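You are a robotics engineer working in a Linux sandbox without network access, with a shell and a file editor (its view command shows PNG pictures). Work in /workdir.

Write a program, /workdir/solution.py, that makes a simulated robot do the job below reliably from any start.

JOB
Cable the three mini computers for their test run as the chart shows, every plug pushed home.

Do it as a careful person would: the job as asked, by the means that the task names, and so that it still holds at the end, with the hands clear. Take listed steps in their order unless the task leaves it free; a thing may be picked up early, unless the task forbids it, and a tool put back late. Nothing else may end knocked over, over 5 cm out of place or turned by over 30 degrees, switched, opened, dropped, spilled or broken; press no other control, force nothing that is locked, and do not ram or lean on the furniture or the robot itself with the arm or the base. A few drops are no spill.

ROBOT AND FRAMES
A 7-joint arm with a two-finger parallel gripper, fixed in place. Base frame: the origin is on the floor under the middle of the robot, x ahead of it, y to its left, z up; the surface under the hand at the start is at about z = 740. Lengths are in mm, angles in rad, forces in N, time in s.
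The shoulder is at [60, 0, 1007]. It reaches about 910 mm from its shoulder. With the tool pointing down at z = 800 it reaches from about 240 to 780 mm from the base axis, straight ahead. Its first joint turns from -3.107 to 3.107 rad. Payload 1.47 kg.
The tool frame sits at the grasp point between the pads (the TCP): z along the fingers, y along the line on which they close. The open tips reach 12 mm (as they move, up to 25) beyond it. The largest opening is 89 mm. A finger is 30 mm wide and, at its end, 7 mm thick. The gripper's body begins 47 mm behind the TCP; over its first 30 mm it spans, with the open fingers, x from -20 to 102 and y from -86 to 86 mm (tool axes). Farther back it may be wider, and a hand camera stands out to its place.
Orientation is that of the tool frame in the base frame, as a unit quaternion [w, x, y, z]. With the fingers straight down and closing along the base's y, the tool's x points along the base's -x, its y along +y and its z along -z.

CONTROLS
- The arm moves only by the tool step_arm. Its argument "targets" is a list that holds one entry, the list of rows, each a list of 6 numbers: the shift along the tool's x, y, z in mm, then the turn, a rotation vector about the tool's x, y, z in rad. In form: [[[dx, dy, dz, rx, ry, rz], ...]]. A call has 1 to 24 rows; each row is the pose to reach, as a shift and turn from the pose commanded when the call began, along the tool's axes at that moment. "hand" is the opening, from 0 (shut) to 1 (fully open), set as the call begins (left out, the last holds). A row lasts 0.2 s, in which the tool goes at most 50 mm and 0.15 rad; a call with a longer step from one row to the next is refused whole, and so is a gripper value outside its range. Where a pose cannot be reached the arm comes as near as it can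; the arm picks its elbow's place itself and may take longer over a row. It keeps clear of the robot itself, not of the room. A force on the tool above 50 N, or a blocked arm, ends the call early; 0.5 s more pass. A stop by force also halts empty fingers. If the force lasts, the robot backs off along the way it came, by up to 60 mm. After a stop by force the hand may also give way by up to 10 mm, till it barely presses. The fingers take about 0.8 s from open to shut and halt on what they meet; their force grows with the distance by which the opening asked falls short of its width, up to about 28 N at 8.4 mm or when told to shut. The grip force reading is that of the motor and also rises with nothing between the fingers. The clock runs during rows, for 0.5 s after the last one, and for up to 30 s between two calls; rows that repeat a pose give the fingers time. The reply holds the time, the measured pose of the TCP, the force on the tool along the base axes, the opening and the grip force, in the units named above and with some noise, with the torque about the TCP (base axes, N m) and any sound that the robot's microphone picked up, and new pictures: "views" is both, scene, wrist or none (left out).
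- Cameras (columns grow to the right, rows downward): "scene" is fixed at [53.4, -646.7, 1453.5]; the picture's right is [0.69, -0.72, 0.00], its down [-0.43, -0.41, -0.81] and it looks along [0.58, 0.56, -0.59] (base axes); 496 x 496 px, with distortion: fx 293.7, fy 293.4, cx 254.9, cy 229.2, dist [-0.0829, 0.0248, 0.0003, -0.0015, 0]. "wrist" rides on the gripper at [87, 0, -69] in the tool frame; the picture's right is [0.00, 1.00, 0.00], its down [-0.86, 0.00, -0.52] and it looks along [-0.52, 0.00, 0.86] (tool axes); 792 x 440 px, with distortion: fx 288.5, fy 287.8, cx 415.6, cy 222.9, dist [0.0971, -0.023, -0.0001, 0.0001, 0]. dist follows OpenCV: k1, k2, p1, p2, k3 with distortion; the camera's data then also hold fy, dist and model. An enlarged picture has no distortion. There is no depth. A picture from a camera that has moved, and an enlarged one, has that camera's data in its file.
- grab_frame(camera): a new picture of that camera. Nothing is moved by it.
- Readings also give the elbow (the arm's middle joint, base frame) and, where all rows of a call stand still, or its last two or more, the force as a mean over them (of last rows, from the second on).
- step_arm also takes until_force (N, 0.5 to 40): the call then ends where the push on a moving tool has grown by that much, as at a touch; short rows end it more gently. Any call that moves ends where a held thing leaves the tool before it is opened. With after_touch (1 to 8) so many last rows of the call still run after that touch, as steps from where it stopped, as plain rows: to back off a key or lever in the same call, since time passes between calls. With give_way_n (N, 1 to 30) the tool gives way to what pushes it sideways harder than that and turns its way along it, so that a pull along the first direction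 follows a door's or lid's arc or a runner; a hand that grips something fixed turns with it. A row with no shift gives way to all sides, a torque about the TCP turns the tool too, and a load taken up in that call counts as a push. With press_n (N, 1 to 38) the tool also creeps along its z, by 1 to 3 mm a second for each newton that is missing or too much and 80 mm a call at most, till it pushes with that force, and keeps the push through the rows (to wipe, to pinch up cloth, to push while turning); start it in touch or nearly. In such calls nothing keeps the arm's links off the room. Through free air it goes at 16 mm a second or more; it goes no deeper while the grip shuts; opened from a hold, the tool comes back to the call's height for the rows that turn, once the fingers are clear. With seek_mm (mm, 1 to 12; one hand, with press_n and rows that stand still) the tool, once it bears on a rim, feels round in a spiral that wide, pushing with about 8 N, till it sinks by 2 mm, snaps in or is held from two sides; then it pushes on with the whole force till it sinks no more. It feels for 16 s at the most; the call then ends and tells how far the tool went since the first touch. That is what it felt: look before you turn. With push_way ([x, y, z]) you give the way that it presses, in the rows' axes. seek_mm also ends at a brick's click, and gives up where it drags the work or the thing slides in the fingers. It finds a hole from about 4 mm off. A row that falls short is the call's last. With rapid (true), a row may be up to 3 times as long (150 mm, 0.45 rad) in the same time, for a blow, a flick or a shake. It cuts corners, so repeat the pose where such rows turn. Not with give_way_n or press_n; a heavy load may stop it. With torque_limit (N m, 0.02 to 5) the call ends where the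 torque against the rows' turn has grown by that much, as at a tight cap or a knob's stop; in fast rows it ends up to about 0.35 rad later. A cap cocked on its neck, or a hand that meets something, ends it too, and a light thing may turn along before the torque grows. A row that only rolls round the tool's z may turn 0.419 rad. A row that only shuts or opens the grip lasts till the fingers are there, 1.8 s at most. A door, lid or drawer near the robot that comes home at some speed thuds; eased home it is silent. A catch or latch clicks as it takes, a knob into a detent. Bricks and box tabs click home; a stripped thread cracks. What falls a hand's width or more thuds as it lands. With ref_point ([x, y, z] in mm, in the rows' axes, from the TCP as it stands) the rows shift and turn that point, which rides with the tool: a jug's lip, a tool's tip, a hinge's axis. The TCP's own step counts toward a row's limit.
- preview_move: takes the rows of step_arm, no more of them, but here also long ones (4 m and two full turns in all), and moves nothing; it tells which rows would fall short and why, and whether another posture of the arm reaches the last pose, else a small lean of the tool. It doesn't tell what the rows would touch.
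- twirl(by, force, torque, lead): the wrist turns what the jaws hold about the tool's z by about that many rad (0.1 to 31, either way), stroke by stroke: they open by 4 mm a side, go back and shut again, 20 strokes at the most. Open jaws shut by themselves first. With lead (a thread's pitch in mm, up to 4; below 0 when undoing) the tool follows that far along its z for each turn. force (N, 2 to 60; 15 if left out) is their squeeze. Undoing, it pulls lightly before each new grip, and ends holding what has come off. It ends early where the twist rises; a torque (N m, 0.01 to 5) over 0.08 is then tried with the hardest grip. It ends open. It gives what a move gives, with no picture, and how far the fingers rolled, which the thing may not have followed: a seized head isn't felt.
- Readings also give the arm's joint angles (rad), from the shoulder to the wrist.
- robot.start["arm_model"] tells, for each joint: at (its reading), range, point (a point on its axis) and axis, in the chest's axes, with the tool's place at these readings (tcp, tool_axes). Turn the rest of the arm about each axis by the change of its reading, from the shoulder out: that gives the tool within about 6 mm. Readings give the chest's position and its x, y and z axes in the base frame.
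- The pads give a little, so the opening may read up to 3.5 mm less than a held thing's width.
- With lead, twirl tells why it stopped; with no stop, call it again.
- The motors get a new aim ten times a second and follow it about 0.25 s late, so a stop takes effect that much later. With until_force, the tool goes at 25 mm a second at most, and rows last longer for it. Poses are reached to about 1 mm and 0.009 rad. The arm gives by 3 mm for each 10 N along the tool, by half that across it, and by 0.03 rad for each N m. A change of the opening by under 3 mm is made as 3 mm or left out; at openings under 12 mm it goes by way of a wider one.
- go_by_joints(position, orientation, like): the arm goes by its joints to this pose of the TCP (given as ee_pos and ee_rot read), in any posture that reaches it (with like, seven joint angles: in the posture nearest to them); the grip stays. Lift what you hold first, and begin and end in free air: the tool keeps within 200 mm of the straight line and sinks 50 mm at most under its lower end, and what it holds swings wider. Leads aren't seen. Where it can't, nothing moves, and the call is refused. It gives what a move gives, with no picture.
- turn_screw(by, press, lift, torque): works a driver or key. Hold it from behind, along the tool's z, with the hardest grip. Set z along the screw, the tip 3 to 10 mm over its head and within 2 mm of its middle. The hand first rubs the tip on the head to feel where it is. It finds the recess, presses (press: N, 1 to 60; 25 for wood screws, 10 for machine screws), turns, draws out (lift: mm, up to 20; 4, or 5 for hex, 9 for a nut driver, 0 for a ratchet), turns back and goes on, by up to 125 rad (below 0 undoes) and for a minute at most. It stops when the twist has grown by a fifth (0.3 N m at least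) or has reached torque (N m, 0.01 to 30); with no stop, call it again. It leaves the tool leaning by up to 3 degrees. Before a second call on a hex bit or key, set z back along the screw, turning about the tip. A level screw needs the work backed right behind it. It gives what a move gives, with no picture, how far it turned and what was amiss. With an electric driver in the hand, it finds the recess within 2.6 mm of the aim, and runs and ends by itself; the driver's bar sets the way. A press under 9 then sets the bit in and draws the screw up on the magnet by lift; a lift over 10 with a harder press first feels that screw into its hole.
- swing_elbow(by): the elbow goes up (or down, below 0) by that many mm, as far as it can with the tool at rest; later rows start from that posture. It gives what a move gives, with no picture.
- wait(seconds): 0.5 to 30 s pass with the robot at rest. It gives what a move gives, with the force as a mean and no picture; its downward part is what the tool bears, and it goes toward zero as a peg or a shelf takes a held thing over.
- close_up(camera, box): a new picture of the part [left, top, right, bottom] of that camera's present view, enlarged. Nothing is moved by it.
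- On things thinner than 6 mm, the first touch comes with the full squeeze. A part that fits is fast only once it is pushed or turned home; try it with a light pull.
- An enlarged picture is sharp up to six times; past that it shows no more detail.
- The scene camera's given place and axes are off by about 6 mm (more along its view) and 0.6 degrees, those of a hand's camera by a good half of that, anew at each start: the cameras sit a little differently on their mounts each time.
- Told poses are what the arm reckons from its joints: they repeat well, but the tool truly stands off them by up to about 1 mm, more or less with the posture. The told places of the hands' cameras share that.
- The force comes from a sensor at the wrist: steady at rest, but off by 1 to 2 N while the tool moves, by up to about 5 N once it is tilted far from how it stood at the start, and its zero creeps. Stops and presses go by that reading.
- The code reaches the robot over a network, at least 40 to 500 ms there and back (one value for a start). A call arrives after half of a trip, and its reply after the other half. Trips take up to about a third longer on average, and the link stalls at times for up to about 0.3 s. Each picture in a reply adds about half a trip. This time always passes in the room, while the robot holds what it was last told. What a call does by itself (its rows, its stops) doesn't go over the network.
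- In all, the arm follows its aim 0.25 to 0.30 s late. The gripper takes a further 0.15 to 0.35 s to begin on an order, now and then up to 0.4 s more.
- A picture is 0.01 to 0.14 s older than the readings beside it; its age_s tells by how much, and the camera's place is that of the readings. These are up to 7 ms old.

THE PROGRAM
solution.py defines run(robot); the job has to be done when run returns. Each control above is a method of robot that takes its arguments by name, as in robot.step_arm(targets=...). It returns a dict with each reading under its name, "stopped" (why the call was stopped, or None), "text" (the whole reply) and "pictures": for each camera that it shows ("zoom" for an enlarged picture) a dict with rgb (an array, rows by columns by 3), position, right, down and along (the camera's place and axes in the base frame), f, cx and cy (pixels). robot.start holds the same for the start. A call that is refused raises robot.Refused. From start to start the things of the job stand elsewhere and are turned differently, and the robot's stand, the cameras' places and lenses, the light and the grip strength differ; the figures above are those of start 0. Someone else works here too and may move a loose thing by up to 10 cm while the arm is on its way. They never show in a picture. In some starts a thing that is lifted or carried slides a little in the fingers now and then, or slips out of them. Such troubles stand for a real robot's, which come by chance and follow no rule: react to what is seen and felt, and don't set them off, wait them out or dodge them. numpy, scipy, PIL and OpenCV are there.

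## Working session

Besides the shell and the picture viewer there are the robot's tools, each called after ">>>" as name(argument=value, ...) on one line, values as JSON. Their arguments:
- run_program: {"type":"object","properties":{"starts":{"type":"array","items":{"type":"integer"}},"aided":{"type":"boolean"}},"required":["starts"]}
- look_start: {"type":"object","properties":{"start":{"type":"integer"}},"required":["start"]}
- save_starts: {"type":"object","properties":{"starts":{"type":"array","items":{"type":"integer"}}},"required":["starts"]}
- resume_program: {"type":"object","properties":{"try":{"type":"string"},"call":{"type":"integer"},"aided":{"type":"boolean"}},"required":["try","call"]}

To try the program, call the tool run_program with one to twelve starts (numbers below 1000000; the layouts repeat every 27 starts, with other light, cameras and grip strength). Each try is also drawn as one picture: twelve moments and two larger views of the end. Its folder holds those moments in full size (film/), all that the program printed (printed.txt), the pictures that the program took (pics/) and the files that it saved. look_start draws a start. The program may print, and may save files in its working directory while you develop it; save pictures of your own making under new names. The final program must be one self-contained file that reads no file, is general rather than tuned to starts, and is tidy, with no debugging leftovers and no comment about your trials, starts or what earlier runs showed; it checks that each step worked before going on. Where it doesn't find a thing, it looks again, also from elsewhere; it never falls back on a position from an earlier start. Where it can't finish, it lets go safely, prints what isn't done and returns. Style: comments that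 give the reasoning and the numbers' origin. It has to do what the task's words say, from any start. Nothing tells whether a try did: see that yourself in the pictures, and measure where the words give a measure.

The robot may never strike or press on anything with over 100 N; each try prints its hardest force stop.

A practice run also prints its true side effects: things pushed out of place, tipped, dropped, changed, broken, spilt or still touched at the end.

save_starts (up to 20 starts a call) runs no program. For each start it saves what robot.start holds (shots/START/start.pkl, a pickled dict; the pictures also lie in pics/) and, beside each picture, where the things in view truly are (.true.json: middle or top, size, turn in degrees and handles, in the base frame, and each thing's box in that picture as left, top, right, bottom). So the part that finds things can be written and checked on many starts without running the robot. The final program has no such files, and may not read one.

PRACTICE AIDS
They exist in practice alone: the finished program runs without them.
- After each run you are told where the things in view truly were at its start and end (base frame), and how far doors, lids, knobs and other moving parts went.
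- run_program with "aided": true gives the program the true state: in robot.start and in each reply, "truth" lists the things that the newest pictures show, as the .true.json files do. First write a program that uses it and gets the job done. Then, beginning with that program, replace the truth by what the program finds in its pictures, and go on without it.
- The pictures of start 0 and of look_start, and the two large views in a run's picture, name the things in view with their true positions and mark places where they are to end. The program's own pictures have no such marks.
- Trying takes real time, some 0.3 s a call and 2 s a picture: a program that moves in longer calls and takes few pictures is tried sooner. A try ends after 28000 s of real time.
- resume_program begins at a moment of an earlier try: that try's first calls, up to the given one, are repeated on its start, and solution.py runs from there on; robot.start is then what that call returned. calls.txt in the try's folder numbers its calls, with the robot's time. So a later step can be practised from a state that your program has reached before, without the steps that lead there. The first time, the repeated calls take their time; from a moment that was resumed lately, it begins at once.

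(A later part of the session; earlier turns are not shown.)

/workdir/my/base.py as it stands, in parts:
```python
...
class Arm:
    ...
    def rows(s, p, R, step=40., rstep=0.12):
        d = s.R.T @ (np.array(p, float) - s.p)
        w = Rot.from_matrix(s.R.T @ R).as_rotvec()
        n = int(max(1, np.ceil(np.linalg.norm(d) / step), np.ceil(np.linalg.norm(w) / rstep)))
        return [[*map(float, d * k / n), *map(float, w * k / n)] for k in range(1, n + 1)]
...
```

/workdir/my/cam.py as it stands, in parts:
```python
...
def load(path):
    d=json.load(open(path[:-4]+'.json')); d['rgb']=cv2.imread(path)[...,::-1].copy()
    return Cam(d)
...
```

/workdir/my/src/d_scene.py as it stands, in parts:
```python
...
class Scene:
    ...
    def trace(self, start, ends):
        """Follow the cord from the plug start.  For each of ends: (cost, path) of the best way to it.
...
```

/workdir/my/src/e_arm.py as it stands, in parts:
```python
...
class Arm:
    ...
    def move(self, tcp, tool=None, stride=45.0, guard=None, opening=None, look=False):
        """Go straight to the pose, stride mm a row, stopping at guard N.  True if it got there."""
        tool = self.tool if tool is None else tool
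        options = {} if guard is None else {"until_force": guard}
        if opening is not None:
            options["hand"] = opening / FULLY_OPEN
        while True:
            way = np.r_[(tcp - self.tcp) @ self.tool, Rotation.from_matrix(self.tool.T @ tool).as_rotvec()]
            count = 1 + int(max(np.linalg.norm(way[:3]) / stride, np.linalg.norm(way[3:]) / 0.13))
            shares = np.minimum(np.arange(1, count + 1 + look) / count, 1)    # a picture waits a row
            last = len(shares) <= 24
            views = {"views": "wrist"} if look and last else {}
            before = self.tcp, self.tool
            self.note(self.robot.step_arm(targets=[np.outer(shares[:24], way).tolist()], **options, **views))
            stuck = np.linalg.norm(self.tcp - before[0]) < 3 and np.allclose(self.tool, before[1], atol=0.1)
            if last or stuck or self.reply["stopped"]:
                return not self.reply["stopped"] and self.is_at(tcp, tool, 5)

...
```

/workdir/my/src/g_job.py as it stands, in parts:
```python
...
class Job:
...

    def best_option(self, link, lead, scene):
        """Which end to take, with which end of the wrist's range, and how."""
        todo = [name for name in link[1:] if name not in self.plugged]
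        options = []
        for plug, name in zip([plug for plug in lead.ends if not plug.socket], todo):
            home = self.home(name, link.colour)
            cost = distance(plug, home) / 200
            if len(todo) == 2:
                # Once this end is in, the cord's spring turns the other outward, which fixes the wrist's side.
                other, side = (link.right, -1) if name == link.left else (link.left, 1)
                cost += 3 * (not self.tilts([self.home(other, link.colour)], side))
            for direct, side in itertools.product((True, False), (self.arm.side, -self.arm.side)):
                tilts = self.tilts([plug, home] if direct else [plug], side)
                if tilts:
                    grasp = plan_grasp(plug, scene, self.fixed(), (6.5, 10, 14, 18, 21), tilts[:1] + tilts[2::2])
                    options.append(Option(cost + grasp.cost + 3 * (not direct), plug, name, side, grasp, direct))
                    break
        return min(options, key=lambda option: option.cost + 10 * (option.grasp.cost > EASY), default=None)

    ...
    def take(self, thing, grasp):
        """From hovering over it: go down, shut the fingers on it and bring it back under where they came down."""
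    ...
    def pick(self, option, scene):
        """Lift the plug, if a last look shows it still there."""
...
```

View /workdir/runs/008_start0/film.png

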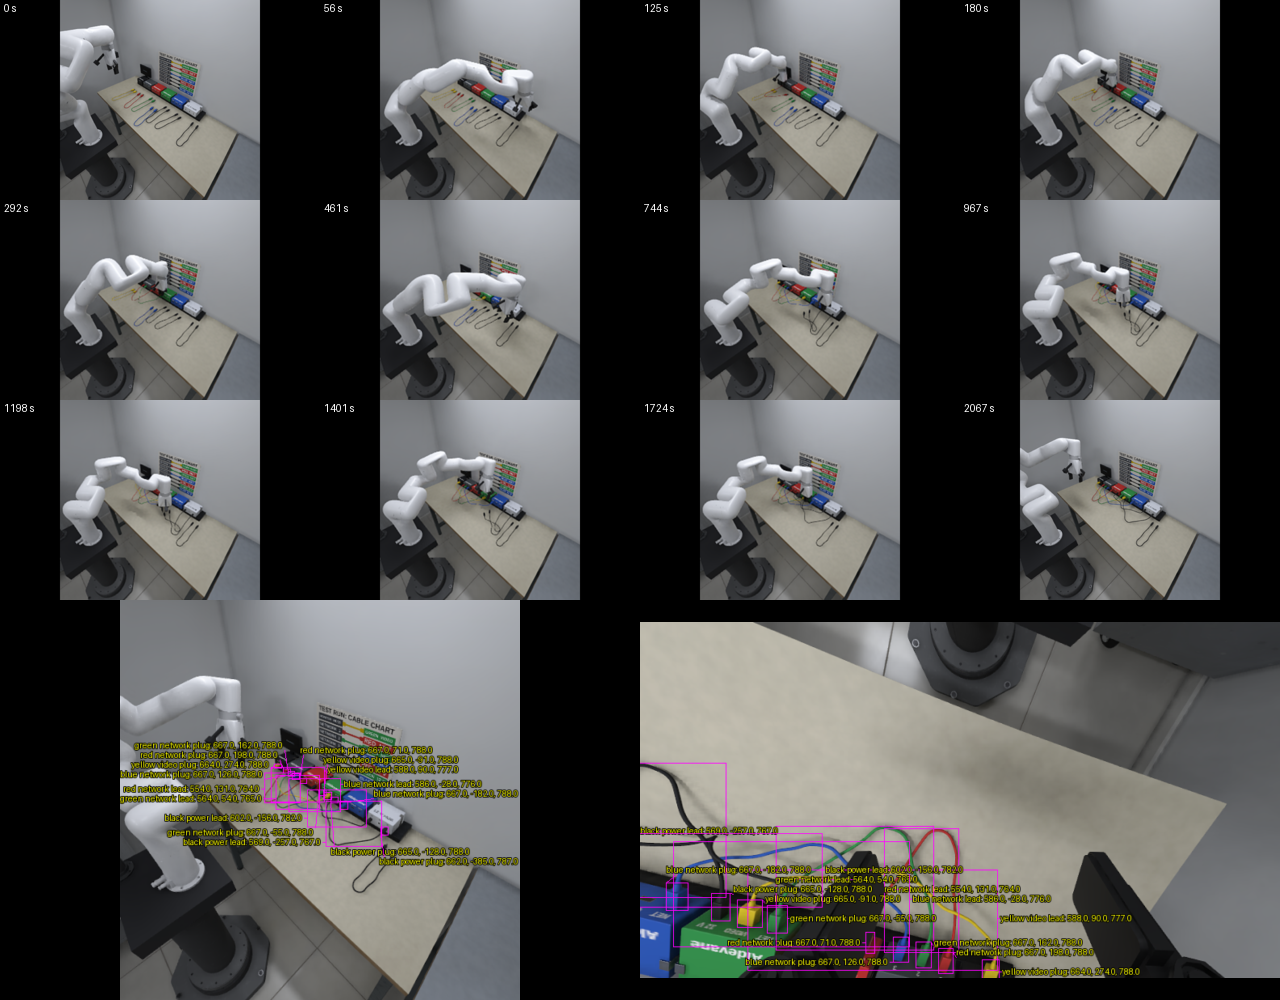

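```bash
cd /workdir/runs/008_start0; cat > /workdir/my/tr.py <<'E'
import sys,re
# tr.py run a b [all]: trace lines between calls a and b; survey moves are left out
d,a,b=sys.argv[1],int(sys.argv[2]),int(sys.argv[3]); n=0; mode=sys.argv[4] if len(sys.argv)>4 else ''
import glob
d=glob.glob('/workdir/runs/'+d+'*')[0]
for l in open(d+'/trace.txt'):
    m=re.match(r'\s+#(\d+)',l)
    if m: n=int(m[1])
    if not a<=n<=b: continue
    if m and (mode=='top' or ("'hand': 1.0" in l and mode!='all')): continue
    if l.startswith(('pick(','choose')) and mode!='all': continue
    l=l.rstrip().replace("np.float64","").replace("the force on the tool changed by as much a","FORCE").replace("stopped in row","@").replace("until_force","u").replace("'","").replace("the tool went since the first touch","went").replace('      #','#').replace(' step','')
    if l.startswith('best_option'): l='option '+l[l.index('scene) ->')+9:]
    l=re.sub(r'^(insert|put_down)\(\(<[^>]*>, ',r'\1(',l); l=re.sub(r'\) -> \(<[^>]*>, ',') -> (',l) if l.startswith('take(') else l
    print(re.sub(r' \[\d+\.\ds\]$','',l)[:250])
E
python3 /workdir/my/tr.py 008 107 362
```

```text
#108 256s {hand: (0.28)} [598.6, -9.7, 845.7] F [0.1, -0.4, 0.3] op 24.7 j7 -2.135
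#109 259s {u: 5.0} [598.4, -8.8, 781.1] F [0.0, 0.2, 0.2] op 24.7 j7 -2.068
#110 260s {u: 5.0} [599.1, -9.9, 781.5] F [0.0, -0.1, 0.5] op 24.7 j7 -2.07
#111 261s {u: 5.0} [599.0, -10.1, 781.4] F [0.3, -0.5, 0.2] op 24.5 j7 -2.058
#112 262s {u: 5.0} [599.3, -7.9, 781.8] F [0.3, -0.3, 0.5] op 24.7 j7 -2.075
#113 264s {u: 4} [598.2, -9.4, 764.7] F [-0.4, -0.1, 1.4] op 24.7 j7 -2.053
#114 266s {hand: 0.0} [598.1, -10.0, 764.9] F [0.5, -0.8, 0.5] op 14.9 j7 -2.051
take(<green [604.  -14.4 746.5] y-45 p-0 r-2 s0.95 >, <grasp c0.0 b6 (5, 5) t0.00  e[0. 0.]>) -> ([-6.5  0.  18.7], -0.00)
#115 270s {u: 5.0} [598.2, -9.9, 843.6] F [0.2, -0.6, -0.2] op 14.9 j7 -2.129
#116 273s {u: 5.0} [635.2, -54.0, 843.1] F [0.1, 0.0, -0.7] op 15.1 j7 -2.913
#117 275s {u: 5.0} [642.4, -54.9, 804.8] F [0.1, -0.5, 0.3] op 15.1 j7 -2.885
#118 276s {u: 5.0} [642.9, -54.0, 805.8] F [0.5, -0.2, 0.1] op 15.1 j7 -2.885
#119 277s {} [642.8, -54.1, 805.7] F [0.3, -0.2, 0.0] op 15.1 j7 -2.885
#120 279s {u: 6} [647.3, -54.6, 806.2] F [1.3, -0.2, 0.8] op 15.1 j7 -2.885 @ 4: FORCE
#121 282s {seek_mm: 4} [656.3, -55.1, 807.6] F [0.2, -0.6, 0.2] op 14.9 j7 -2.913 @ 10: it sank and bears again, or is held from  went: [5.7, -0.3, 1.5]
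#122 285s {u: 24} [656.6, -55.1, 807.7] F [-19.5, 0.0, 7.1] op 14.9 j7 -2.916
#123 287s {u: 38} [660.9, -54.9, 806.0] F [-33.7, -0.7, 12.2] op 15.1 j7 -2.922  heard: snap
push_home([1. 0. 0.], 3.50) -> True
insert([-6.5  0.  18.7], -0.00), GREEN NET) -> True
#124 290s {hand: (0.26)} [660.9, -54.8, 806.0] F [0.0, -0.3, 0.6] op 22.8 j7 -2.92
#125 292s {u: 5.0} [665.2, -55.1, 825.7] F [-1.5, -0.4, 2.6] op 22.8 j7 -2.922 @ 1: FORCE
#126 293s {hand: (0.39)} [665.0, -52.8, 823.9] F [-2.6, 2.4, 0.4] op 34.3 j7 -2.923
#127 295s {u: 10.0} [658.1, -54.8, 845.7] F [0.7, -0.2, 0.2] op 34.8 j7 -2.932
take_stock(4 views, (2), 239.42) -> (scene, (Lead(<yellow [573.  260.2 746. ] y-8 p0 r1 s0.91 > <yellow [567.2 218.9 746. ] y-8 p-0 r-4 s0.88 > n2)))
option  (1.76, <yellow [573.  260.2 746. ] y-8 p0 r1 s0.91 >, MONITOR VIDEO, -1, <grasp c1.3 b6 (5, 5) t0.00  e[24.  0.]>, True)
#134 310s {hand: (0.35)} [589.9, 262.4, 846.2] F [0.0, -0.3, 0.1] op 30.7 j7 -2.217
#135 313s {u: 5.0} [590.1, 261.2, 779.4] F [-0.4, -0.7, 0.2] op 30.7 j7 -2.173
#136 315s {u: 5.0} [565.7, 261.1, 780.2] F [0.3, -0.5, 0.1] op 30.7 j7 -2.135
#137 317s {u: 4} [565.8, 262.5, 765.7] F [-0.2, -0.3, 0.4] op 30.7 j7 -2.129
#138 318s {hand: 0.0} [565.8, 262.4, 765.9] F [-0.2, -0.4, 0.5] op 20.9 j7 -2.129
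#139 319s {u: 5.0} [566.0, 262.1, 772.3] F [0.1, -0.6, 0.0] op 20.9 j7 -2.135
#140 321s {u: 5.0} [590.2, 261.9, 772.4] F [0.4, -0.7, 0.0] op 20.9 j7 -2.169
take(<yellow [573.  260.3 746. ] y-8 p0 r0 s0.93 >, <grasp c1.3 b6 (5, 5) t0.00  e[24.  0.]>) -> ([-6.7 -0.  20.2], -0.00)
#141 325s {u: 5.0} [590.4, 261.9, 851.4] F [-0.2, -0.4, -0.1] op 20.9 j7 -2.225
#142 328s {u: 5.0} [637.4, 276.1, 844.2] F [0.1, -0.4, 0.2] op 20.9 j7 -2.391
#143 330s {u: 5.0} [646.5, 276.6, 807.8] F [0.4, -0.2, 0.0] op 20.9 j7 -2.389
#144 331s {u: 5.0} [646.7, 276.6, 807.1] F [0.0, -0.3, -0.3] op 20.9 j7 -2.396
#145 332s {u: 5.0} [645.5, 275.9, 806.8] F [-0.3, -0.3, -0.1] op 20.9 j7 -2.388
#146 333s {u: 5.0} [646.5, 276.7, 806.8] F [-0.2, -0.3, -0.1] op 20.9 j7 -2.388
#147 334s {} [646.3, 276.8, 807.5] F [0.1, -0.6, 0.1] op 20.9 j7 -2.395
#148 336s {u: 6} [650.3, 276.3, 808.1] F [-0.6, -1.0, 0.4] op 20.9 j7 -2.398 @ 4: FORCE
#149 353s {seek_mm: 4} [655.3, 275.9, 809.9] F [-0.4, -0.1, -0.3] op 20.9 j7 -2.461 @ 10: it sank and bears again, or is held from  went: [4.8, -0.5, 2.1]
#150 355s {u: 24} [657.1, 276.0, 810.1] F [-0.5, -0.5, -0.8] op 20.9 j7 -2.464 @ 7: FORCE
#151 358s {u: 38} [658.5, 275.8, 809.9] F [-14.7, -4.4, 4.6] op 20.9 j7 -2.482  heard: snap
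push_home([1. 0. 0.], 3.93) -> True
insert([-6.7 -0.  20.2], -0.00), MONITOR VIDEO) -> True
#152 359s {hand: (0.33)} [658.6, 275.8, 810.0] F [0.1, 0.0, 0.3] op 28.8 j7 -2.48
#153 362s {u: 5.0} [664.5, 275.9, 843.7] F [0.0, -0.1, 0.0] op 28.8 j7 -2.496
#154 363s {hand: (0.46)} [664.7, 275.8, 843.7] F [0.2, -0.3, 0.3] op 40.8 j7 -2.496
#155 364s {u: 10.0} [654.2, 276.0, 844.7] F [0.0, -0.1, 0.3] op 40.8 j7 -2.477
take_stock(4 views, (2), 218.88) -> (scene, (Lead(<yellow [665.4 275.8 787.2] y0 p0 r0 s0.90 MONITOR VIDEO> <yellow [593.4 190.2 746. ] y-37 p0 r-3 s0.86 > n87)))
option  (3.38, <yellow [593.4 190.2 746. ] y-37 p0 r-3 s0.86 >, GREEN VIDEO, -1, <grasp c1.9 b6 (5, 5) t0.16  e[ 0. 36.]>, True)
#162 380s {hand: (0.35)} [574.4, 240.9, 846.2] F [0.1, -0.5, 0.0] op 30.5 j7 -1.635
#163 383s {u: 5.0} [582.9, 234.4, 782.2] F [0.3, -0.2, 0.3] op 30.5 j7 -1.574
#164 385s {u: 5.0} [582.6, 197.4, 782.1] F [0.3, 0.0, 0.2] op 30.5 j7 -1.628
#165 386s {u: 5.0} [583.1, 198.2, 781.4] F [-0.4, -0.4, 0.2] op 30.5 j7 -1.63
#166 387s {u: 5.0} [583.2, 198.0, 783.5] F [-0.1, -0.2, 0.2] op 30.5 j7 -1.628
#167 389s {u: 4} [584.6, 197.0, 766.7] F [-0.1, -0.4, 0.7] op 30.5 j7 -1.611
#168 391s {hand: 0.0} [584.6, 196.6, 767.0] F [-0.8, -1.0, 1.5] op 21.1 j7 -1.611
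#169 392s {u: 5.0} [584.7, 196.5, 772.8] F [-0.4, 0.0, -0.1] op 21.1 j7 -1.618
#170 394s {u: 5.0} [584.3, 232.7, 772.1] F [0.1, -0.2, 0.2] op 21.1 j7 -1.567
take(<yellow [593.5 190.3 746. ] y-37 p0 r-3 s0.86 >, <grasp c1.9 b6 (5, 5) t0.16  e[ 0. 36.]>) -> ([-6.6  0.  22.6], 0.16)
#171 398s {u: 5.0} [584.2, 232.9, 852.1] F [-0.4, -0.3, 0.3] op 21.1 j7 -1.669
#172 412s {u: 5.0} [635.3, -90.5, 845.9] F [0.3, -0.2, 0.2] op 21.1 j7 -2.986
#173 414s {u: 5.0} [643.7, -90.9, 807.2] F [0.6, -0.1, 0.4] op 21.1 j7 -2.946
#174 415s {u: 5.0} [642.6, -89.6, 808.4] F [0.1, 0.0, 0.3] op 21.1 j7 -2.95
#175 416s {u: 5.0} [643.5, -90.1, 808.5] F [-0.2, 0.1, 0.1] op 21.1 j7 -2.934
#176 417s {u: 5.0} [643.7, -89.9, 807.6] F [0.2, -0.3, 0.3] op 21.1 j7 -2.944
#177 418s {} [643.5, -90.1, 807.6] F [0.2, -0.3, 0.3] op 21.1 j7 -2.944
#178 420s {u: 6} [646.1, -89.8, 807.2] F [-0.5, -0.8, 0.1] op 21.1 j7 -2.943 @ 5: FORCE
#179 436s {seek_mm: 4} [656.0, -90.6, 810.1] F [-1.1, 0.1, 0.3] op 21.1 j7 -2.958 @ 10: it sank and bears again, or is held from  went: [7.6, 0.1, 1.6] heard: snap
insert([-6.6  0.  22.6], 0.16), GREEN VIDEO) -> True
#180 438s {hand: (0.33)} [656.1, -90.6, 810.3] F [0.1, -0.5, 0.4] op 28.8 j7 -2.958
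#181 440s {u: 5.0} [656.2, -90.7, 843.9] F [0.0, -0.1, 0.0] op 28.8 j7 -2.985
take_stock(4 views, (6), -291.89) -> (scene, (Lead(<black [ 623.3 -415.6  746. ] y1 p0 r1 s0.91 > <black [ 623.8 -457.2  746. ] y2 p0 r2 s0.88 > n79), Lead(<black [ 614.1 -152.   746. ] y-14 p0 r0 s0.86 > <black [ 604.7 -192.8  746. ] y-14 p0 r-1 s0.
take_stock(8 views, (6), -172.39) -> (scene, (Lead(<black [ 614.6 -151.8  746. ] y-14 p0 r-2 s0.91 > <black [ 605.  -192.4  746. ] y-13 p0 r1 s0.94 > n79), Lead(<black [ 623.4 -415.6  746. ] y2 p0 r0 s0.94 > <black [ 624.4 -457.4  746. ] y2 p-0 r0 s0
option  (1.03, <black [ 605.  -192.4  746. ] y-13 p0 r1 s0.94 >, HUB C, 1, <grasp c0.0 b6 (5, 5) t0.00  e[0. 0.]>, True)
#191 464s {} [534.2, -376.2, 899.9] F [0.0, -0.5, 0.9] op 88.8 j7 -3.044
#193 474s go_b {} [379.8, -80.1, 999.5] F [0.2, -0.5, 0.4] op 88.8 j7 2.934
take_side(1) -> None
#195 479s {hand: (0.25)} [598.9, -190.0, 845.2] F [-0.1, -0.7, 0.0] op 21.6 j7 2.979
#196 483s {u: 5.0} [597.7, -190.7, 781.3] F [0.0, -0.7, 0.9] op 21.6 j7 2.951
#197 485s {u: 4} [597.7, -190.6, 765.6] F [0.0, -0.9, 0.3] op 21.6 j7 2.955
#198 486s {hand: 0.0} [597.5, -190.5, 765.5] F [0.1, -0.6, 0.4] op 12.0 j7 2.955
take(<black [ 604.8 -192.3  746. ] y-13 p-0 r0 s0.95 >, <grasp c0.0 b6 (5, 5) t0.00  e[0. 0.]>) -> ([-7.   0.  19.9], -0.00)
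#199 490s {u: 5.0} [598.1, -190.7, 844.8] F [-0.1, -0.4, 0.6] op 12.0 j7 2.967
#200 499s {u: 5.0} [638.6, -383.9, 844.1] F [-0.3, -0.6, 0.3] op 12.0 j7 2.51
#201 501s {u: 5.0} [646.9, -384.8, 806.7] F [0.1, -0.8, 0.4] op 12.0 j7 2.515
#202 502s {} [646.7, -384.4, 806.3] F [0.1, -0.7, 0.3] op 12.0 j7 2.515
#203 504s {u: 6} [650.9, -385.3, 806.3] F [-0.3, -0.6, 0.6] op 12.0 j7 2.519 @ 5: FORCE
#204 525s {seek_mm: 4} [656.4, -384.9, 808.8] F [-7.4, -7.1, -2.6] op 12.0 j7 2.555  went: [5.4, 0.0, 2.4]
#205 526s {u: 24} [656.4, -385.0, 808.8] F [-8.0, -6.8, -2.9] op 12.0 j7 2.557
#206 528s {u: 38} [656.5, -384.9, 808.9] F [-10.8, -8.2, -2.1] op 12.0 j7 2.566
push_home([1. 0. 0.], 3.41) -> False
#207 530s {u: 30} [655.6, -384.3, 808.3] F [2.6, -3.3, -1.4] op 12.5 j7 2.587 @ 5: FORCE
#208 531s {u: 5.0} [655.6, -384.5, 808.3] F [-0.2, -1.2, 0.0] op 12.0 j7 2.583 @ 1: FORCE
insert([-7.   0.  19.9], -0.00), HUB C) -> False
free_spot(Lead(<black [ 614.6 -151.8  746. ] y-14 p0 r-2 s0.91 > <black [ 604.8 -192.3  746. ] y-13 p-0 r0 s0.95 > n79), <black [ 604.8 -192.3  746. ] y-13 p-0 r0 s0.95 >, scene, array) -> [-60   0   0]
#209 532s {u: 5.0} [655.6, -384.4, 808.2] F [-0.7, -0.8, 0.6] op 12.0 j7 2.587 @ 1: FORCE
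#210 533s {u: 4} [655.6, -384.5, 808.2] F [-0.5, -0.8, 0.6] op 12.0 j7 2.585 @ 1: FORCE
#211 535s {u: 4} [655.6, -384.5, 808.2] F [-0.6, -0.6, 0.7] op 12.0 j7 2.585 @ 2: FORCE
#212 536s {hand: (0.25)} [655.6, -384.5, 808.2] F [-0.2, -0.4, 0.5] op 22.1 j7 2.585
#213 538s {u: 5.0} [656.0, -384.4, 844.6] F [-0.1, -0.8, 0.6] op 22.1 j7 2.585
put_down([-7.   0.  19.9], -0.00), [ 545.  -192.4  746. ], -0.34) -> None
take_stock(4 views, (5), -98.35) -> (scene, (Lead(<blue [524.6 -77.3 746.5] y4 p0 r2 s0.91 > <blue [ 528.6 -119.1  746.5] y4 p0 r-3 s0.94 > n78)))
option  (1.78, <blue [ 528.6 -119.1  746.5] y4 p0 r-3 s0.94 >, BLUE NET, 1, <grasp c1.0 b6 (5, 5) t0.00  e[0. 0.]>, True)
#220 555s {hand: (0.28)} [520.4, -119.8, 845.5] F [-0.1, -0.4, 0.7] op 25.2 j7 2.183
#221 559s {u: 5.0} [522.3, -120.9, 780.6] F [0.0, -0.7, 0.6] op 25.2 j7 2.119
#222 560s {u: 5.0} [520.7, -119.2, 781.7] F [0.1, -1.1, 0.6] op 25.2 j7 2.121
#223 561s {u: 5.0} [521.0, -120.1, 780.7] F [-0.1, -0.2, 0.7] op 25.2 j7 2.112
#224 563s {u: 4} [520.9, -119.7, 765.1] F [0.1, -0.7, 0.3] op 25.2 j7 2.101
#225 564s {hand: 0.0} [521.1, -119.7, 765.2] F [0.3, -0.6, 0.7] op 14.9 j7 2.101
take(<blue [ 528.5 -118.9  746.5] y5 p0 r-3 s0.93 >, <grasp c1.0 b6 (5, 5) t0.00  e[0. 0.]>) -> ([-6.4 -0.  19.3], 0.00)
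#226 568s {u: 5.0} [521.2, -120.1, 843.7] F [-0.2, -0.9, 0.5] op 14.9 j7 2.176
#227 574s {u: 5.0} [634.5, -181.7, 842.4] F [-0.2, -0.7, 0.4] op 14.9 j7 2.316
#228 577s {u: 5.0} [642.6, -182.2, 806.2] F [-0.1, -0.6, 0.2] op 14.9 j7 2.306
#229 578s {u: 5.0} [642.7, -181.9, 805.0] F [0.0, -0.1, 0.2] op 14.9 j7 2.314
#230 579s {u: 5.0} [642.5, -182.2, 805.5] F [0.3, -0.3, 0.5] op 14.9 j7 2.304
#231 580s {} [642.5, -182.2, 805.5] F [0.2, -0.4, 0.6] op 14.9 j7 2.304
#232 581s {u: 6} [648.7, -182.9, 806.6] F [1.5, -0.2, 1.7] op 14.9 j7 2.311 @ 4: FORCE
#233 599s {seek_mm: 4} [656.5, -182.2, 808.0] F [-4.6, -8.5, 3.1] op 14.9 j7 2.382  went: [4.9, 0.7, 1.4]
#234 601s {u: 24} [659.1, -182.1, 807.8] F [-17.1, -5.5, 6.1] op 15.1 j7 2.4
#235 603s {u: 38} [661.6, -182.4, 806.4] F [-28.5, -2.2, 8.7] op 15.1 j7 2.407  heard: snap
push_home([1. 0. 0.], 3.08) -> True
insert([-6.4 -0.  19.3], 0.00), BLUE NET) -> True
#236 605s {hand: (0.26)} [661.6, -182.4, 806.4] F [-0.1, -0.6, 0.4] op 22.8 j7 2.403
#237 607s {u: 5.0} [665.7, -177.8, 825.7] F [-4.4, 0.8, 3.7] op 22.8 j7 2.402 @ 1: FORCE
#238 609s {hand: (0.39)} [665.8, -177.8, 826.1] F [0.2, -0.8, 0.5] op 34.8 j7 2.402
#239 611s {u: 10.0} [663.7, -174.0, 840.4] F [0.0, -0.2, 0.0] op 34.8 j7 2.395
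take_stock(4 views, (5), -77.27) -> (scene, (Lead(<blue [557.  -54.4 746.5] y61 p-0 r3 s0.92 > <blue [ 665.7 -181.7  787. ] y0 p0 r0 s0.90 BLUE NET> n79)))
option  (1.08, <blue [557.  -54.4 746.5] y61 p-0 r3 s0.92 >, NETWORK 3, 1, <grasp c0.0 b6 (5, 5) t0.00  e[0. 0.]>, True)
#246 626s {hand: (0.28)} [552.5, -58.9, 844.5] F [-0.3, -0.6, 0.5] op 25.2 j7 1.468
#247 629s {u: 5.0} [553.2, -61.5, 781.1] F [0.2, -0.4, 0.4] op 25.2 j7 1.398
#248 630s {u: 5.0} [553.2, -61.1, 781.1] F [0.4, -1.3, 0.4] op 25.2 j7 1.398
#249 631s {u: 5.0} [552.6, -60.4, 781.3] F [0.0, -0.3, 0.1] op 25.2 j7 1.398
#250 634s {u: 4} [553.1, -60.3, 765.0] F [-0.1, -0.7, 0.7] op 25.2 j7 1.377 @ 6: FORCE
#251 635s {hand: 0.0} [553.1, -60.2, 765.1] F [0.0, -0.4, 0.8] op 14.9 j7 1.379
take(<blue [557.1 -54.5 746.5] y60 p0 r5 s0.94 >, <grasp c0.0 b6 (5, 5) t0.00  e[0. 0.]>) -> ([-6.   0.  19.3], -0.00)
#252 639s {u: 5.0} [553.0, -59.8, 842.9] F [0.1, -0.5, 0.2] op 14.9 j7 1.464
#253 648s {u: 5.0} [636.2, 126.6, 843.8] F [0.3, -0.8, 0.0] op 15.1 j7 2.834
#254 650s {u: 5.0} [642.9, 125.4, 805.2] F [0.2, -0.6, 0.4] op 15.1 j7 2.808
#255 651s {u: 5.0} [643.0, 125.2, 805.7] F [0.0, -1.1, 0.2] op 15.1 j7 2.8
#256 652s {u: 5.0} [643.4, 126.5, 805.7] F [0.4, -0.7, -0.1] op 15.1 j7 2.801
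#257 653s {u: 5.0} [643.3, 126.5, 805.9] F [-0.3, -0.6, 0.2] op 15.1 j7 2.81
#258 654s {} [642.5, 126.1, 805.8] F [-0.3, -0.6, 0.2] op 15.1 j7 2.808
#259 656s {u: 6} [649.7, 126.4, 806.6] F [1.4, -0.4, 1.9] op 15.1 j7 2.813 @ 5: FORCE
#260 663s {seek_mm: 4} [660.6, 126.2, 807.5] F [0.0, 0.2, 0.8] op 15.1 j7 2.84 @ 10: it sank and bears again, or is held from  went: [6.5, 0.0, 1.0] heard: snap
insert([-6.   0.  19.3], -0.00), NETWORK 3) -> True
#261 664s {hand: (0.26)} [660.6, 126.2, 807.5] F [0.1, -0.3, 0.4] op 22.8 j7 2.84
#262 666s {u: 5.0} [660.7, 126.1, 844.3] F [0.2, -0.5, 0.5] op 22.8 j7 2.855
take_stock(4 views, (6), -292.29) -> (scene, (Lead(<black [ 617.1 -271.7  746. ] y-16 p0 r-2 s0.93 > <black [ 605.4 -312.   746. ] y-16 p0 r-2 s0.91 > n78), Lead(<black [ 624.4 -415.   746. ] y2 p0 r-1 s0.84 > <black [ 625.7 -457.   746. ] y2 p0 r0 s
option  (0.41, <black [ 605.4 -312.   746. ] y-16 p0 r-2 s0.91 >, HUB B, 1, <grasp c0.0 b6 (5, 5) t0.00  e[0. 0.]>, True)
#269 681s {hand: (0.25)} [598.8, -311.6, 845.2] F [0.1, -0.4, 0.3] op 22.1 j7 2.292
#270 685s {u: 5.0} [598.2, -311.3, 781.4] F [-0.1, -0.4, 0.1] op 22.1 j7 2.276
#271 687s {u: 4} [598.4, -310.5, 765.2] F [-0.6, -0.2, 1.9] op 22.1 j7 2.283
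#272 688s {hand: 0.0} [598.4, -310.6, 765.3] F [0.5, -0.6, 0.3] op 12.0 j7 2.281
take(<black [ 605.4 -312.   746. ] y-16 p0 r-3 s0.93 >, <grasp c0.0 b6 (5, 5) t0.00  e[0. 0.]>) -> ([-6.4 -0.  19.7], 0.00)
#273 692s {u: 5.0} [598.0, -310.2, 844.9] F [0.4, -0.5, -0.3] op 12.0 j7 2.299
#274 695s {u: 5.0} [635.3, -346.2, 843.8] F [0.0, -0.4, 0.2] op 12.0 j7 2.145
#275 696s {u: 5.0} [636.8, -345.6, 838.8] F [0.2, -0.2, -0.1] op 12.0 j7 2.138
insert([-6.4 -0.  19.7], 0.00), HUB B) -> False
free_spot(Lead(<black [ 617.1 -271.7  746. ] y-16 p0 r-2 s0.93 > <black [ 605.4 -312.   746. ] y-16 p0 r-3 s0.93 > n78), <black [ 605.4 -312.   746. ] y-16 p0 r-3 s0.93 >, scene, array) -> [-100  100    0]
#276 704s {u: 5.0} [499.0, -210.0, 838.6] F [0.1, -0.4, 0.2] op 12.0 j7 2.272
#277 708s {u: 4} [499.0, -210.1, 775.7] F [0.2, -0.5, 0.3] op 12.0 j7 2.264
#278 709s {u: 4} [498.5, -210.0, 766.2] F [0.3, -0.6, 0.1] op 12.0 j7 2.264
#279 711s {hand: (0.25)} [498.5, -209.9, 766.2] F [0.4, -0.6, 0.1] op 22.1 j7 2.264
#280 715s {u: 5.0} [498.5, -210.2, 844.2] F [0.3, -0.5, 0.0] op 22.1 j7 2.272
put_down([-6.4 -0.  19.7], 0.00), [ 505.4 -212.   746. ], -0.40) -> None
take_stock(4 views, (6), -268.30) -> (scene, (Lead(<black [ 609.5 -201.9  746. ] y36 p-0 r2 s0.95 > <black [ 604.6 -266.2  746. ] y-1 p0 r0 s0.92 > n80)))
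option  (0.44, <black [ 604.6 -266.2  746. ] y-1 p0 r0 s0.92 >, HUB A, 1, <grasp c0.0 b6 (5, 5) t0.00  e[0. 0.]>, True)
#287 729s {hand: (0.25)} [597.0, -266.9, 845.6] F [0.2, -0.1, 0.1] op 22.3 j7 2.058
#288 733s {u: 5.0} [597.4, -266.8, 780.4] F [0.3, -0.6, 0.4] op 22.3 j7 2.049
#289 734s {u: 5.0} [597.3, -266.9, 781.5] F [0.5, -0.5, 0.3] op 22.3 j7 2.044
#290 736s {u: 4} [597.5, -266.6, 765.4] F [0.0, -0.7, 0.6] op 22.3 j7 2.044
#291 737s {hand: 0.0} [597.6, -266.5, 765.4] F [-0.1, -0.5, 0.5] op 12.0 j7 2.044
take(<black [ 604.5 -266.1  746. ] y-1 p-0 r-1 s0.94 >, <grasp c0.0 b6 (5, 5) t0.00  e[0. 0.]>) -> ([-6.  -0.  19.8], 0.00)
#292 741s {u: 5.0} [597.3, -266.1, 844.5] F [0.2, -0.3, -0.3] op 12.0 j7 2.059
#293 744s {u: 5.0} [638.9, -313.5, 843.4] F [0.3, -0.5, -0.4] op 12.0 j7 2.126
#294 747s {u: 5.0} [646.8, -313.8, 806.3] F [0.3, -0.2, 0.1] op 12.0 j7 2.154
#295 748s {} [646.7, -313.8, 806.7] F [0.4, -0.2, 0.1] op 12.0 j7 2.154
#296 750s {u: 6} [652.5, -314.2, 806.2] F [-0.1, -1.0, -0.2] op 12.0 j7 2.166 @ 6: FORCE
#297 768s {seek_mm: 4} [656.6, -314.2, 807.8] F [0.1, -6.1, 0.2] op 12.0 j7 2.211  went: [3.8, -0.1, 1.3]
#298 769s {u: 24} [656.6, -314.1, 808.0] F [-3.0, -5.6, 1.2] op 12.0 j7 2.21
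#299 771s {u: 38} [656.7, -313.9, 808.1] F [-10.2, -7.4, 1.5] op 12.0 j7 2.21
push_home([1. 0. 0.], 3.56) -> False
#300 773s {u: 30} [645.1, -306.5, 805.6] F [0.4, -0.7, -0.2] op 12.0 j7 2.143
#301 775s {u: 5.0} [638.8, -313.5, 844.1] F [0.3, -0.5, -0.2] op 12.0 j7 2.135
insert([-6.  -0.  19.8], 0.00), HUB A) -> False
free_spot(Lead(<black [ 609.5 -201.9  746. ] y36 p-0 r2 s0.95 > <black [ 604.5 -266.1  746. ] y-1 p-0 r-1 s0.94 > n80), <black [ 604.5 -266.1  746. ] y-1 p-0 r-1 s0.94 >, scene, array) -> [-40 -40   0]
#302 779s {u: 5.0} [558.9, -303.8, 844.7] F [0.6, -0.4, -0.2] op 12.0 j7 2.407
#303 783s {u: 4} [559.1, -304.0, 774.4] F [-0.1, -0.6, -0.1] op 12.0 j7 2.396
#304 784s {u: 4} [559.4, -304.6, 766.5] F [0.1, -0.6, 0.3] op 12.0 j7 2.396
#305 786s {hand: (0.25)} [559.5, -304.5, 766.7] F [0.2, -0.6, 0.5] op 22.1 j7 2.396
#306 790s {u: 5.0} [559.3, -304.4, 845.1] F [-0.4, -0.5, 0.1] op 22.1 j7 2.405
put_down([-6.  -0.  19.8], 0.00), [ 564.6 -306.2  746. ], -0.50) -> None
take_stock(4 views, (6), -254.29) -> (scene, (Lead(<black [ 540.4 -213.2  746. ] y2 p0 r-0 s0.94 > <black [ 567.1 -304.3  746. ] y-23 p-0 r-1 s0.95 > n78), Lead(<black [ 624.6 -415.1  746. ] y2 p0 r-3 s0.71 > <black [ 625.5 -455.4  746. ] y0 p0 r-1 s
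option  (0.54, <black [ 567.1 -304.3  746. ] y-23 p-0 r-1 s0.95 >, HUB A, 1, <grasp c0.0 b6 (5, 5) t0.00  e[0. 0.]>, True)
#313 805s {hand: (0.25)} [560.3, -302.4, 844.7] F [0.1, -0.6, 0.4] op 21.6 j7 2.332
#314 808s {u: 5.0} [559.8, -301.9, 781.2] F [0.1, -0.5, -0.3] op 21.6 j7 2.309
#315 809s {u: 5.0} [560.5, -302.5, 781.6] F [0.3, -0.2, -0.1] op 21.6 j7 2.311
#316 811s {u: 4} [559.8, -303.2, 765.3] F [0.3, -0.3, 0.6] op 21.6 j7 2.302
#317 813s {hand: 0.0} [559.9, -303.0, 765.2] F [0.4, -0.4, 0.0] op 12.0 j7 2.302
take(<black [ 567.1 -304.3  746. ] y-23 p-0 r-1 s0.94 >, <grasp c0.0 b6 (5, 5) t0.00  e[0. 0.]>) -> ([-6.4  0.  19.6], 0.00)
#318 816s {u: 5.0} [560.0, -302.9, 843.8] F [0.0, -0.5, -0.1] op 12.0 j7 2.321
#319 820s {u: 5.0} [637.9, -313.7, 843.5] F [-0.2, -0.7, -0.1] op 12.0 j7 2.14
#320 823s {u: 5.0} [647.3, -313.3, 806.2] F [0.3, -0.8, 0.4] op 12.0 j7 2.145
#321 824s {u: 5.0} [646.9, -313.8, 806.4] F [0.3, -0.6, 0.2] op 12.0 j7 2.143
#322 825s {u: 5.0} [646.8, -312.7, 805.3] F [0.3, -0.5, 0.3] op 12.0 j7 2.143
#323 826s {u: 5.0} [646.4, -313.5, 806.3] F [0.1, -1.1, 0.5] op 12.0 j7 2.147
#324 827s {} [646.5, -313.5, 806.3] F [-0.3, -0.8, 0.5] op 12.0 j7 2.147
#325 829s {u: 6} [651.5, -314.1, 806.3] F [-0.5, -0.5, 0.7] op 12.0 j7 2.169 @ 6: FORCE
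#326 846s {seek_mm: 4} [656.2, -312.9, 808.8] F [-9.9, -2.1, 5.3] op 12.0 j7 2.218  went: [4.5, 1.2, 2.2]
#327 849s {u: 24} [659.8, -313.3, 808.7] F [-20.6, 2.1, 7.8] op 12.0 j7 2.241  heard: snap
push_home([1. 0. 0.], 3.48) -> True
insert([-6.4  0.  19.6], 0.00), HUB A) -> True
#328 850s {hand: (0.22)} [659.8, -313.3, 808.7] F [-0.1, -0.5, 0.2] op 19.9 j7 2.238
#329 853s {u: 5.0} [666.2, -308.8, 839.5] F [-2.1, 0.8, 3.7] op 19.9 j7 2.26 @ 1: FORCE
#330 854s {hand: (0.36)} [666.3, -309.0, 838.6] F [-1.5, 0.3, 3.7] op 31.9 j7 2.253
#331 856s {u: 10.0} [657.1, -309.1, 842.1] F [0.1, -0.2, 0.5] op 31.9 j7 2.22
take_stock(4 views, (6), -213.20) -> (scene, (Lead(<black [ 552.3 -205.5  746. ] y48 p0 r-16 s0.81 > <black [ 665.8 -312.7  786.9] y0 p0 r0 s0.90 HUB A> n2)))
option  (2.60, <black [ 552.3 -205.5  746. ] y48 p0 r-16 s0.81 >, RED 12V, 1, <grasp c1.4 b6 (5, 5) t0.00  e[17. 17.]>, True)
#338 871s {hand: (0.25)} [564.3, -194.2, 844.9] F [0.0, -0.3, 0.5] op 22.1 j7 1.211
#339 875s {u: 5.0} [564.3, -194.9, 780.0] F [0.2, -0.8, 0.4] op 22.1 j7 1.19
#340 876s {u: 5.0} [546.8, -210.9, 780.1] F [0.3, -0.7, 0.3] op 22.1 j7 1.136
#341 878s {u: 4} [547.4, -211.9, 765.3] F [-0.4, -0.3, 0.2] op 22.1 j7 1.133
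#342 880s {hand: 0.0} [547.5, -211.8, 765.4] F [-0.3, -0.5, 0.4] op 16.3 j7 1.133
#343 881s {hand: (0.25)} [547.5, -211.8, 765.4] F [-0.3, -0.4, 0.2] op 22.1 j7 1.133
#344 885s {u: 5.0} [547.0, -210.6, 844.5] F [0.0, -0.7, 0.3] op 22.1 j7 1.157
take(<black [ 552.4 -205.7  746. ] y48 p0 r-19 s0.89 >, <grasp c1.4 b6 (5, 5) t0.00  e[17. 17.]>) -> None
take_stock(4 views, (6), -205.68) -> (scene, (Lead(<black [ 552.3 -205.8  746. ] y47 p0 r-6 s0.87 > <black [ 665.8 -312.7  786.9] y0 p0 r0 s0.90 HUB A> n2)))
option  (2.62, <black [ 552.3 -205.8  746. ] y47 p0 r-6 s0.87 >, RED 12V, 1, <grasp c1.4 b6 (5, 5) t0.00  e[ 0. 24.]>, True)
#351 901s {hand: (0.25)} [547.3, -187.6, 844.8] F [0.1, -0.4, 0.1] op 21.6 j7 1.196
#352 905s {u: 5.0} [547.0, -187.6, 780.2] F [-0.1, -0.2, 0.3] op 21.6 j7 1.159
#353 906s {u: 5.0} [546.2, -210.9, 780.6] F [-0.2, -0.5, 0.2] op 21.6 j7 1.129
#354 907s {u: 5.0} [546.8, -211.4, 779.4] F [-0.2, -0.5, 0.4] op 21.6 j7 1.122
#355 908s {u: 5.0} [546.1, -211.9, 780.7] F [-0.4, -0.8, 0.0] op 21.6 j7 1.126
#356 910s {u: 4} [547.1, -211.7, 765.8] F [0.1, -0.6, 0.5] op 21.6 j7 1.117
#357 912s {hand: 0.0} [547.1, -211.4, 765.7] F [-0.2, -0.7, 0.3] op 16.3 j7 1.117
#358 914s {hand: (0.25)} [547.1, -211.4, 765.7] F [0.1, -0.5, 0.6] op 22.1 j7 1.117
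#359 917s {u: 5.0} [547.0, -211.1, 844.4] F [-0.3, -0.6, 0.1] op 22.1 j7 1.138
take(<black [ 551.8 -205.9  746. ] y48 p0 r-21 s0.94 >, <grasp c1.4 b6 (5, 5) t0.00  e[ 0. 24.]>) -> None
```

```bash
cd /workdir/my; cat >> off.py <<'E'
def loadlog(run):
    f=open(glob.glob('/workdir/runs/'+run+'*')[0]+'/log.pkl','rb'); L=[]
    while True:
        try: L.append(pickle.load(f))
        except Exception: return L
def decoded(r):
    return dict(r,pictures={k:dict(p,rgb=cv2.imdecode(p['rgb'],1)) for k,p in r['pictures'].items()})
def short(r):
    return '; '.join(l for l in r['text'].splitlines() if not l.startswith(('chest','joints allow','clock','opening','finger_force')))
E
python3 - <<'E'
from off import *
L=loadlog('008')
for n in (68,69,70,71,72,203,204,205,206,273,274,275,296,297,298,299,300):
    name,kw,r=L[n]; rows=np.array(kw['targets'][0]); print(n,len(rows),rows[-1].round(3),short(r)); print()
E
```

```text
68 1 [0. 0. 0. 0. 0. 0.] ee_pos: [642.5, 72.3, 806.4]; ee_rot: [-0.001, -0.002, 1.0, -0.002]; force: [-0.1, -0.2, 0.1]; mean force: [-0.13, -0.24, 0.11]; torque: [0.03, -0.01, -0.02]; joint angles: [-0.218, 0.621, 0.405, 1.712, -0.307, 0.873, -2.827]; elbow: [269.0, -24.8, 1217.1]

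69 9 [-16.43   0.04   0.11  -0.    -0.     0.  ] ee_pos: [647.9, 71.9, 807.1]; ee_rot: [0.0, -0.002, 1.0, -0.002]; force: [1.0, -0.7, 1.3]; torque: [0.02, -0.05, -0.04]; joint angles: [-0.213, 0.634, 0.401, 1.688, -0.309, 0.883, -2.829]; elbow: [272.2, -25.0, 1214.1]; stopped in row 4: the force on the tool changed by as much as was asked; the commanded pose now lies on the row's line, as far along as the tool got

70 10 [0. 0. 0. 0. 0. 0.] ee_pos: [657.7, 72.0, 808.6]; ee_rot: [-0.028, -0.002, 1.0, -0.001]; force: [0.0, -0.3, 1.0]; mean force: [-8.33, -1.3, 3.11]; torque: [-0.06, -0.06, -0.02]; joint angles: [-0.195, 0.7, 0.401, 1.56, -0.298, 0.998, -2.848]; elbow: [286.0, -24.2, 1199.8]; the tool went since the first touch: [6.8, 0.0, 1.5]; stopped in row 10: it sank and bears again, or is held from two sides; the commanded pose is now the measured one

71 6 [-6.35 -0.02 -0.35  0.    0.    0.  ] ee_pos: [658.0, 72.1, 808.6]; ee_rot: [-0.034, -0.003, 0.999, -0.003]; force: [-18.4, -2.0, 7.7]; torque: [0.0, 0.04, -0.08]; joint angles: [-0.19, 0.714, 0.4, 1.536, -0.298, 1.025, -2.85]; elbow: [288.1, -23.0, 1196.9]

72 8 [-8.43 -0.14 -0.57  0.    0.    0.  ] ee_pos: [661.2, 72.2, 807.0]; ee_rot: [-0.044, -0.002, 0.999, -0.004]; force: [-29.8, -3.2, 9.5]; torque: [0.02, 0.27, -0.12]; joint angles: [-0.18, 0.744, 0.396, 1.489, -0.298, 1.061, -2.855]; elbow: [294.1, -22.0, 1190.2]; heard: snap

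203 7 [-12.01  -0.11   0.01  -0.     0.     0.  ] ee_pos: [650.9, -385.3, 806.3]; ee_rot: [-0.004, 0.0, 1.0, 0.004]; force: [-0.3, -0.6, 0.6]; torque: [0.06, 0.03, -0.04]; joint angles: [-0.524, 1.089, -0.126, 0.831, 0.122, 1.239, 2.519]; elbow: [302.9, -148.1, 1096.9]; stopped in row 5: the force on the tool changed by as much as was asked; the commanded pose now lies on the row's line, as far along as the tool got

204 10 [0. 0. 0. 0. 0. 0.] ee_pos: [656.4, -384.9, 808.8]; ee_rot: [-0.024, 0.006, 1.0, 0.008]; force: [-7.4, -7.1, -2.6]; mean force: [-7.81, -3.16, 0.36]; torque: [-0.08, 0.21, -0.2]; joint angles: [-0.534, 1.26, -0.138, 0.501, 0.12, 1.433, 2.555]; elbow: [310.0, -156.0, 1047.0]; out of reach, approached as far as the arm can: row 10 (row 10: the arm is stretched; short by 0.0 mm and 0.0 rad); the tool went since the first touch: [5.4, 0.0, 2.4]

205 7 [-7.48  0.09 -0.36  0.    0.    0.  ] ee_pos: [656.4, -385.0, 808.8]; ee_rot: [-0.024, 0.006, 1.0, 0.008]; force: [-8.0, -6.8, -2.9]; torque: [-0.06, 0.24, -0.21]; joint angles: [-0.536, 1.271, -0.138, 0.482, 0.119, 1.442, 2.557]; elbow: [310.0, -157.0, 1044.0]; out of reach, approached as far as the arm can: row 2 (row 2: the arm is stretched; short by 3.0 mm and 0.0 rad)

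206 9 [-9.86  0.22 -0.47  0.    0.    0.  ] ee_pos: [656.5, -384.9, 808.9]; ee_rot: [-0.025, 0.007, 1.0, 0.007]; force: [-10.8, -8.2, -2.1]; torque: [-0.07, 0.26, -0.21]; joint angles: [-0.545, 1.333, -0.131, 0.367, 0.113, 1.496, 2.566]; elbow: [311.1, -159.9, 1024.9]; out of reach, approached as far as the arm can: row 4 (row 4: the arm is stretched; short by 3.0 mm and 0.0 rad)

273 2 [ -0.02   0.09 -79.     0.     0.     0.  ] ee_pos: [598.0, -310.2, 844.9]; ee_rot: [0.0, 0.14, 0.99, 0.0]; force: [0.4, -0.5, -0.3]; torque: [0.04, 0.08, -0.03]; joint angles: [-2.843, -1.361, 1.578, 1.422, 1.361, 1.593, 2.299]; elbow: [349.1, 34.0, 1068.1]

274 3 [-49.84 -26.48   0.81   0.     0.    -0.28] ee_pos: [635.3, -346.2, 843.8]; ee_rot: [0.003, 0.014, 1.0, 0.0]; force: [0.0, -0.4, 0.2]; torque: [0.04, 0.02, -0.03]; joint angles: [-3.063, -1.405, 1.576, 1.098, 1.424, 1.637, 2.145]; elbow: [351.9, -29.9, 1054.9]; out of reach, approached as far as the arm can: row 3 (row 3: joint 1 at its end (1 is at the shoulder); short by 5.0 mm and 0.017 rad)

275 1 [-11.31  -2.96  37.76   0.     0.01  -0.03] ee_pos: [636.8, -345.6, 838.8]; ee_rot: [0.003, 0.01, 1.0, -0.001]; force: [0.2, -0.2, -0.1]; torque: [0.02, 0.03, -0.03]; joint angles: [-3.061, -1.412, 1.583, 1.1, 1.428, 1.628, 2.138]; elbow: [353.1, -28.9, 1052.9]; out of reach, approached as far as the arm can: row 1 (row 1: joint 1 at its end (1 is at the shoulder); short by 35.0 mm and 0.017 rad)

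296 7 [-12.38   0.41   0.47  -0.01  -0.    -0.  ] ee_pos: [652.5, -314.2, 806.2]; ee_rot: [-0.001, 0.0, 1.0, 0.0]; force: [-0.1, -1.0, -0.2]; torque: [0.13, 0.06, -0.03]; joint angles: [-2.998, -1.415, 1.672, 1.127, 1.388, 1.548, 2.166]; elbow: [354.9, -9.9, 1046.8]; stopped in row 6: the force on the tool changed by as much as was asked; the commanded pose now lies on the row's line, as far along as the tool got

297 10 [0. 0. 0. 0. 0. 0.] ee_pos: [656.6, -314.2, 807.8]; ee_rot: [-0.012, 0.004, 1.0, 0.018]; force: [0.1, -6.1, 0.2]; mean force: [-7.53, -1.23, 0.44]; torque: [-0.06, 0.04, -0.18]; joint angles: [-3.068, -1.407, 1.695, 1.021, 1.367, 1.595, 2.211]; elbow: [353.1, -30.9, 1049.1]; out of reach, approached as far as the arm can: row 10 (row 10: joint 1 at its end (1 is at the shoulder); short by 0.0 mm and 0.0 rad); the tool went since the first touch: [3.8, -0.1, 1.3]

298 7 [-7.64  0.05 -0.18  0.    0.    0.  ] ee_pos: [656.6, -314.1, 808.0]; ee_rot: [-0.014, 0.004, 1.0, 0.018]; force: [-3.0, -5.6, 1.2]; torque: [0.01, 0.07, -0.16]; joint angles: [-3.07, -1.456, 1.609, 1.012, 1.452, 1.646, 2.21]; elbow: [354.0, -30.8, 1039.0]; out of reach, approached as far as the arm can: row 4 (row 4: joint 1 at its end (1 is at the shoulder); short by 3.0 mm and 0.0 rad)

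299 9 [-10.06  -0.08  -0.17   0.     0.     0.  ] ee_pos: [656.7, -313.9, 808.1]; ee_rot: [-0.014, 0.005, 1.0, 0.016]; force: [-10.2, -7.4, 1.5]; torque: [-0.05, 0.17, -0.2]; joint angles: [-3.067, -1.499, 1.529, 1.012, 1.529, 1.686, 2.21]; elbow: [354.9, -30.1, 1030.1]; out of reach, approached as far as the arm can: row 5 (row 5: joint 1 at its end (1 is at the shoulder); short by 3.0 mm and 0.0 rad)

300 5 [17.46 -0.15  0.49  0.    0.    0.  ] ee_pos: [645.1, -306.5, 805.6]; ee_rot: [-0.01, -0.005, 1.0, 0.018]; force: [0.4, -0.7, -0.2]; torque: [0.09, 0.06, -0.03]; joint angles: [-2.993, -1.482, 1.56, 1.134, 1.497, 1.66, 2.143]; elbow: [356.0, -9.1, 1034.0]
```

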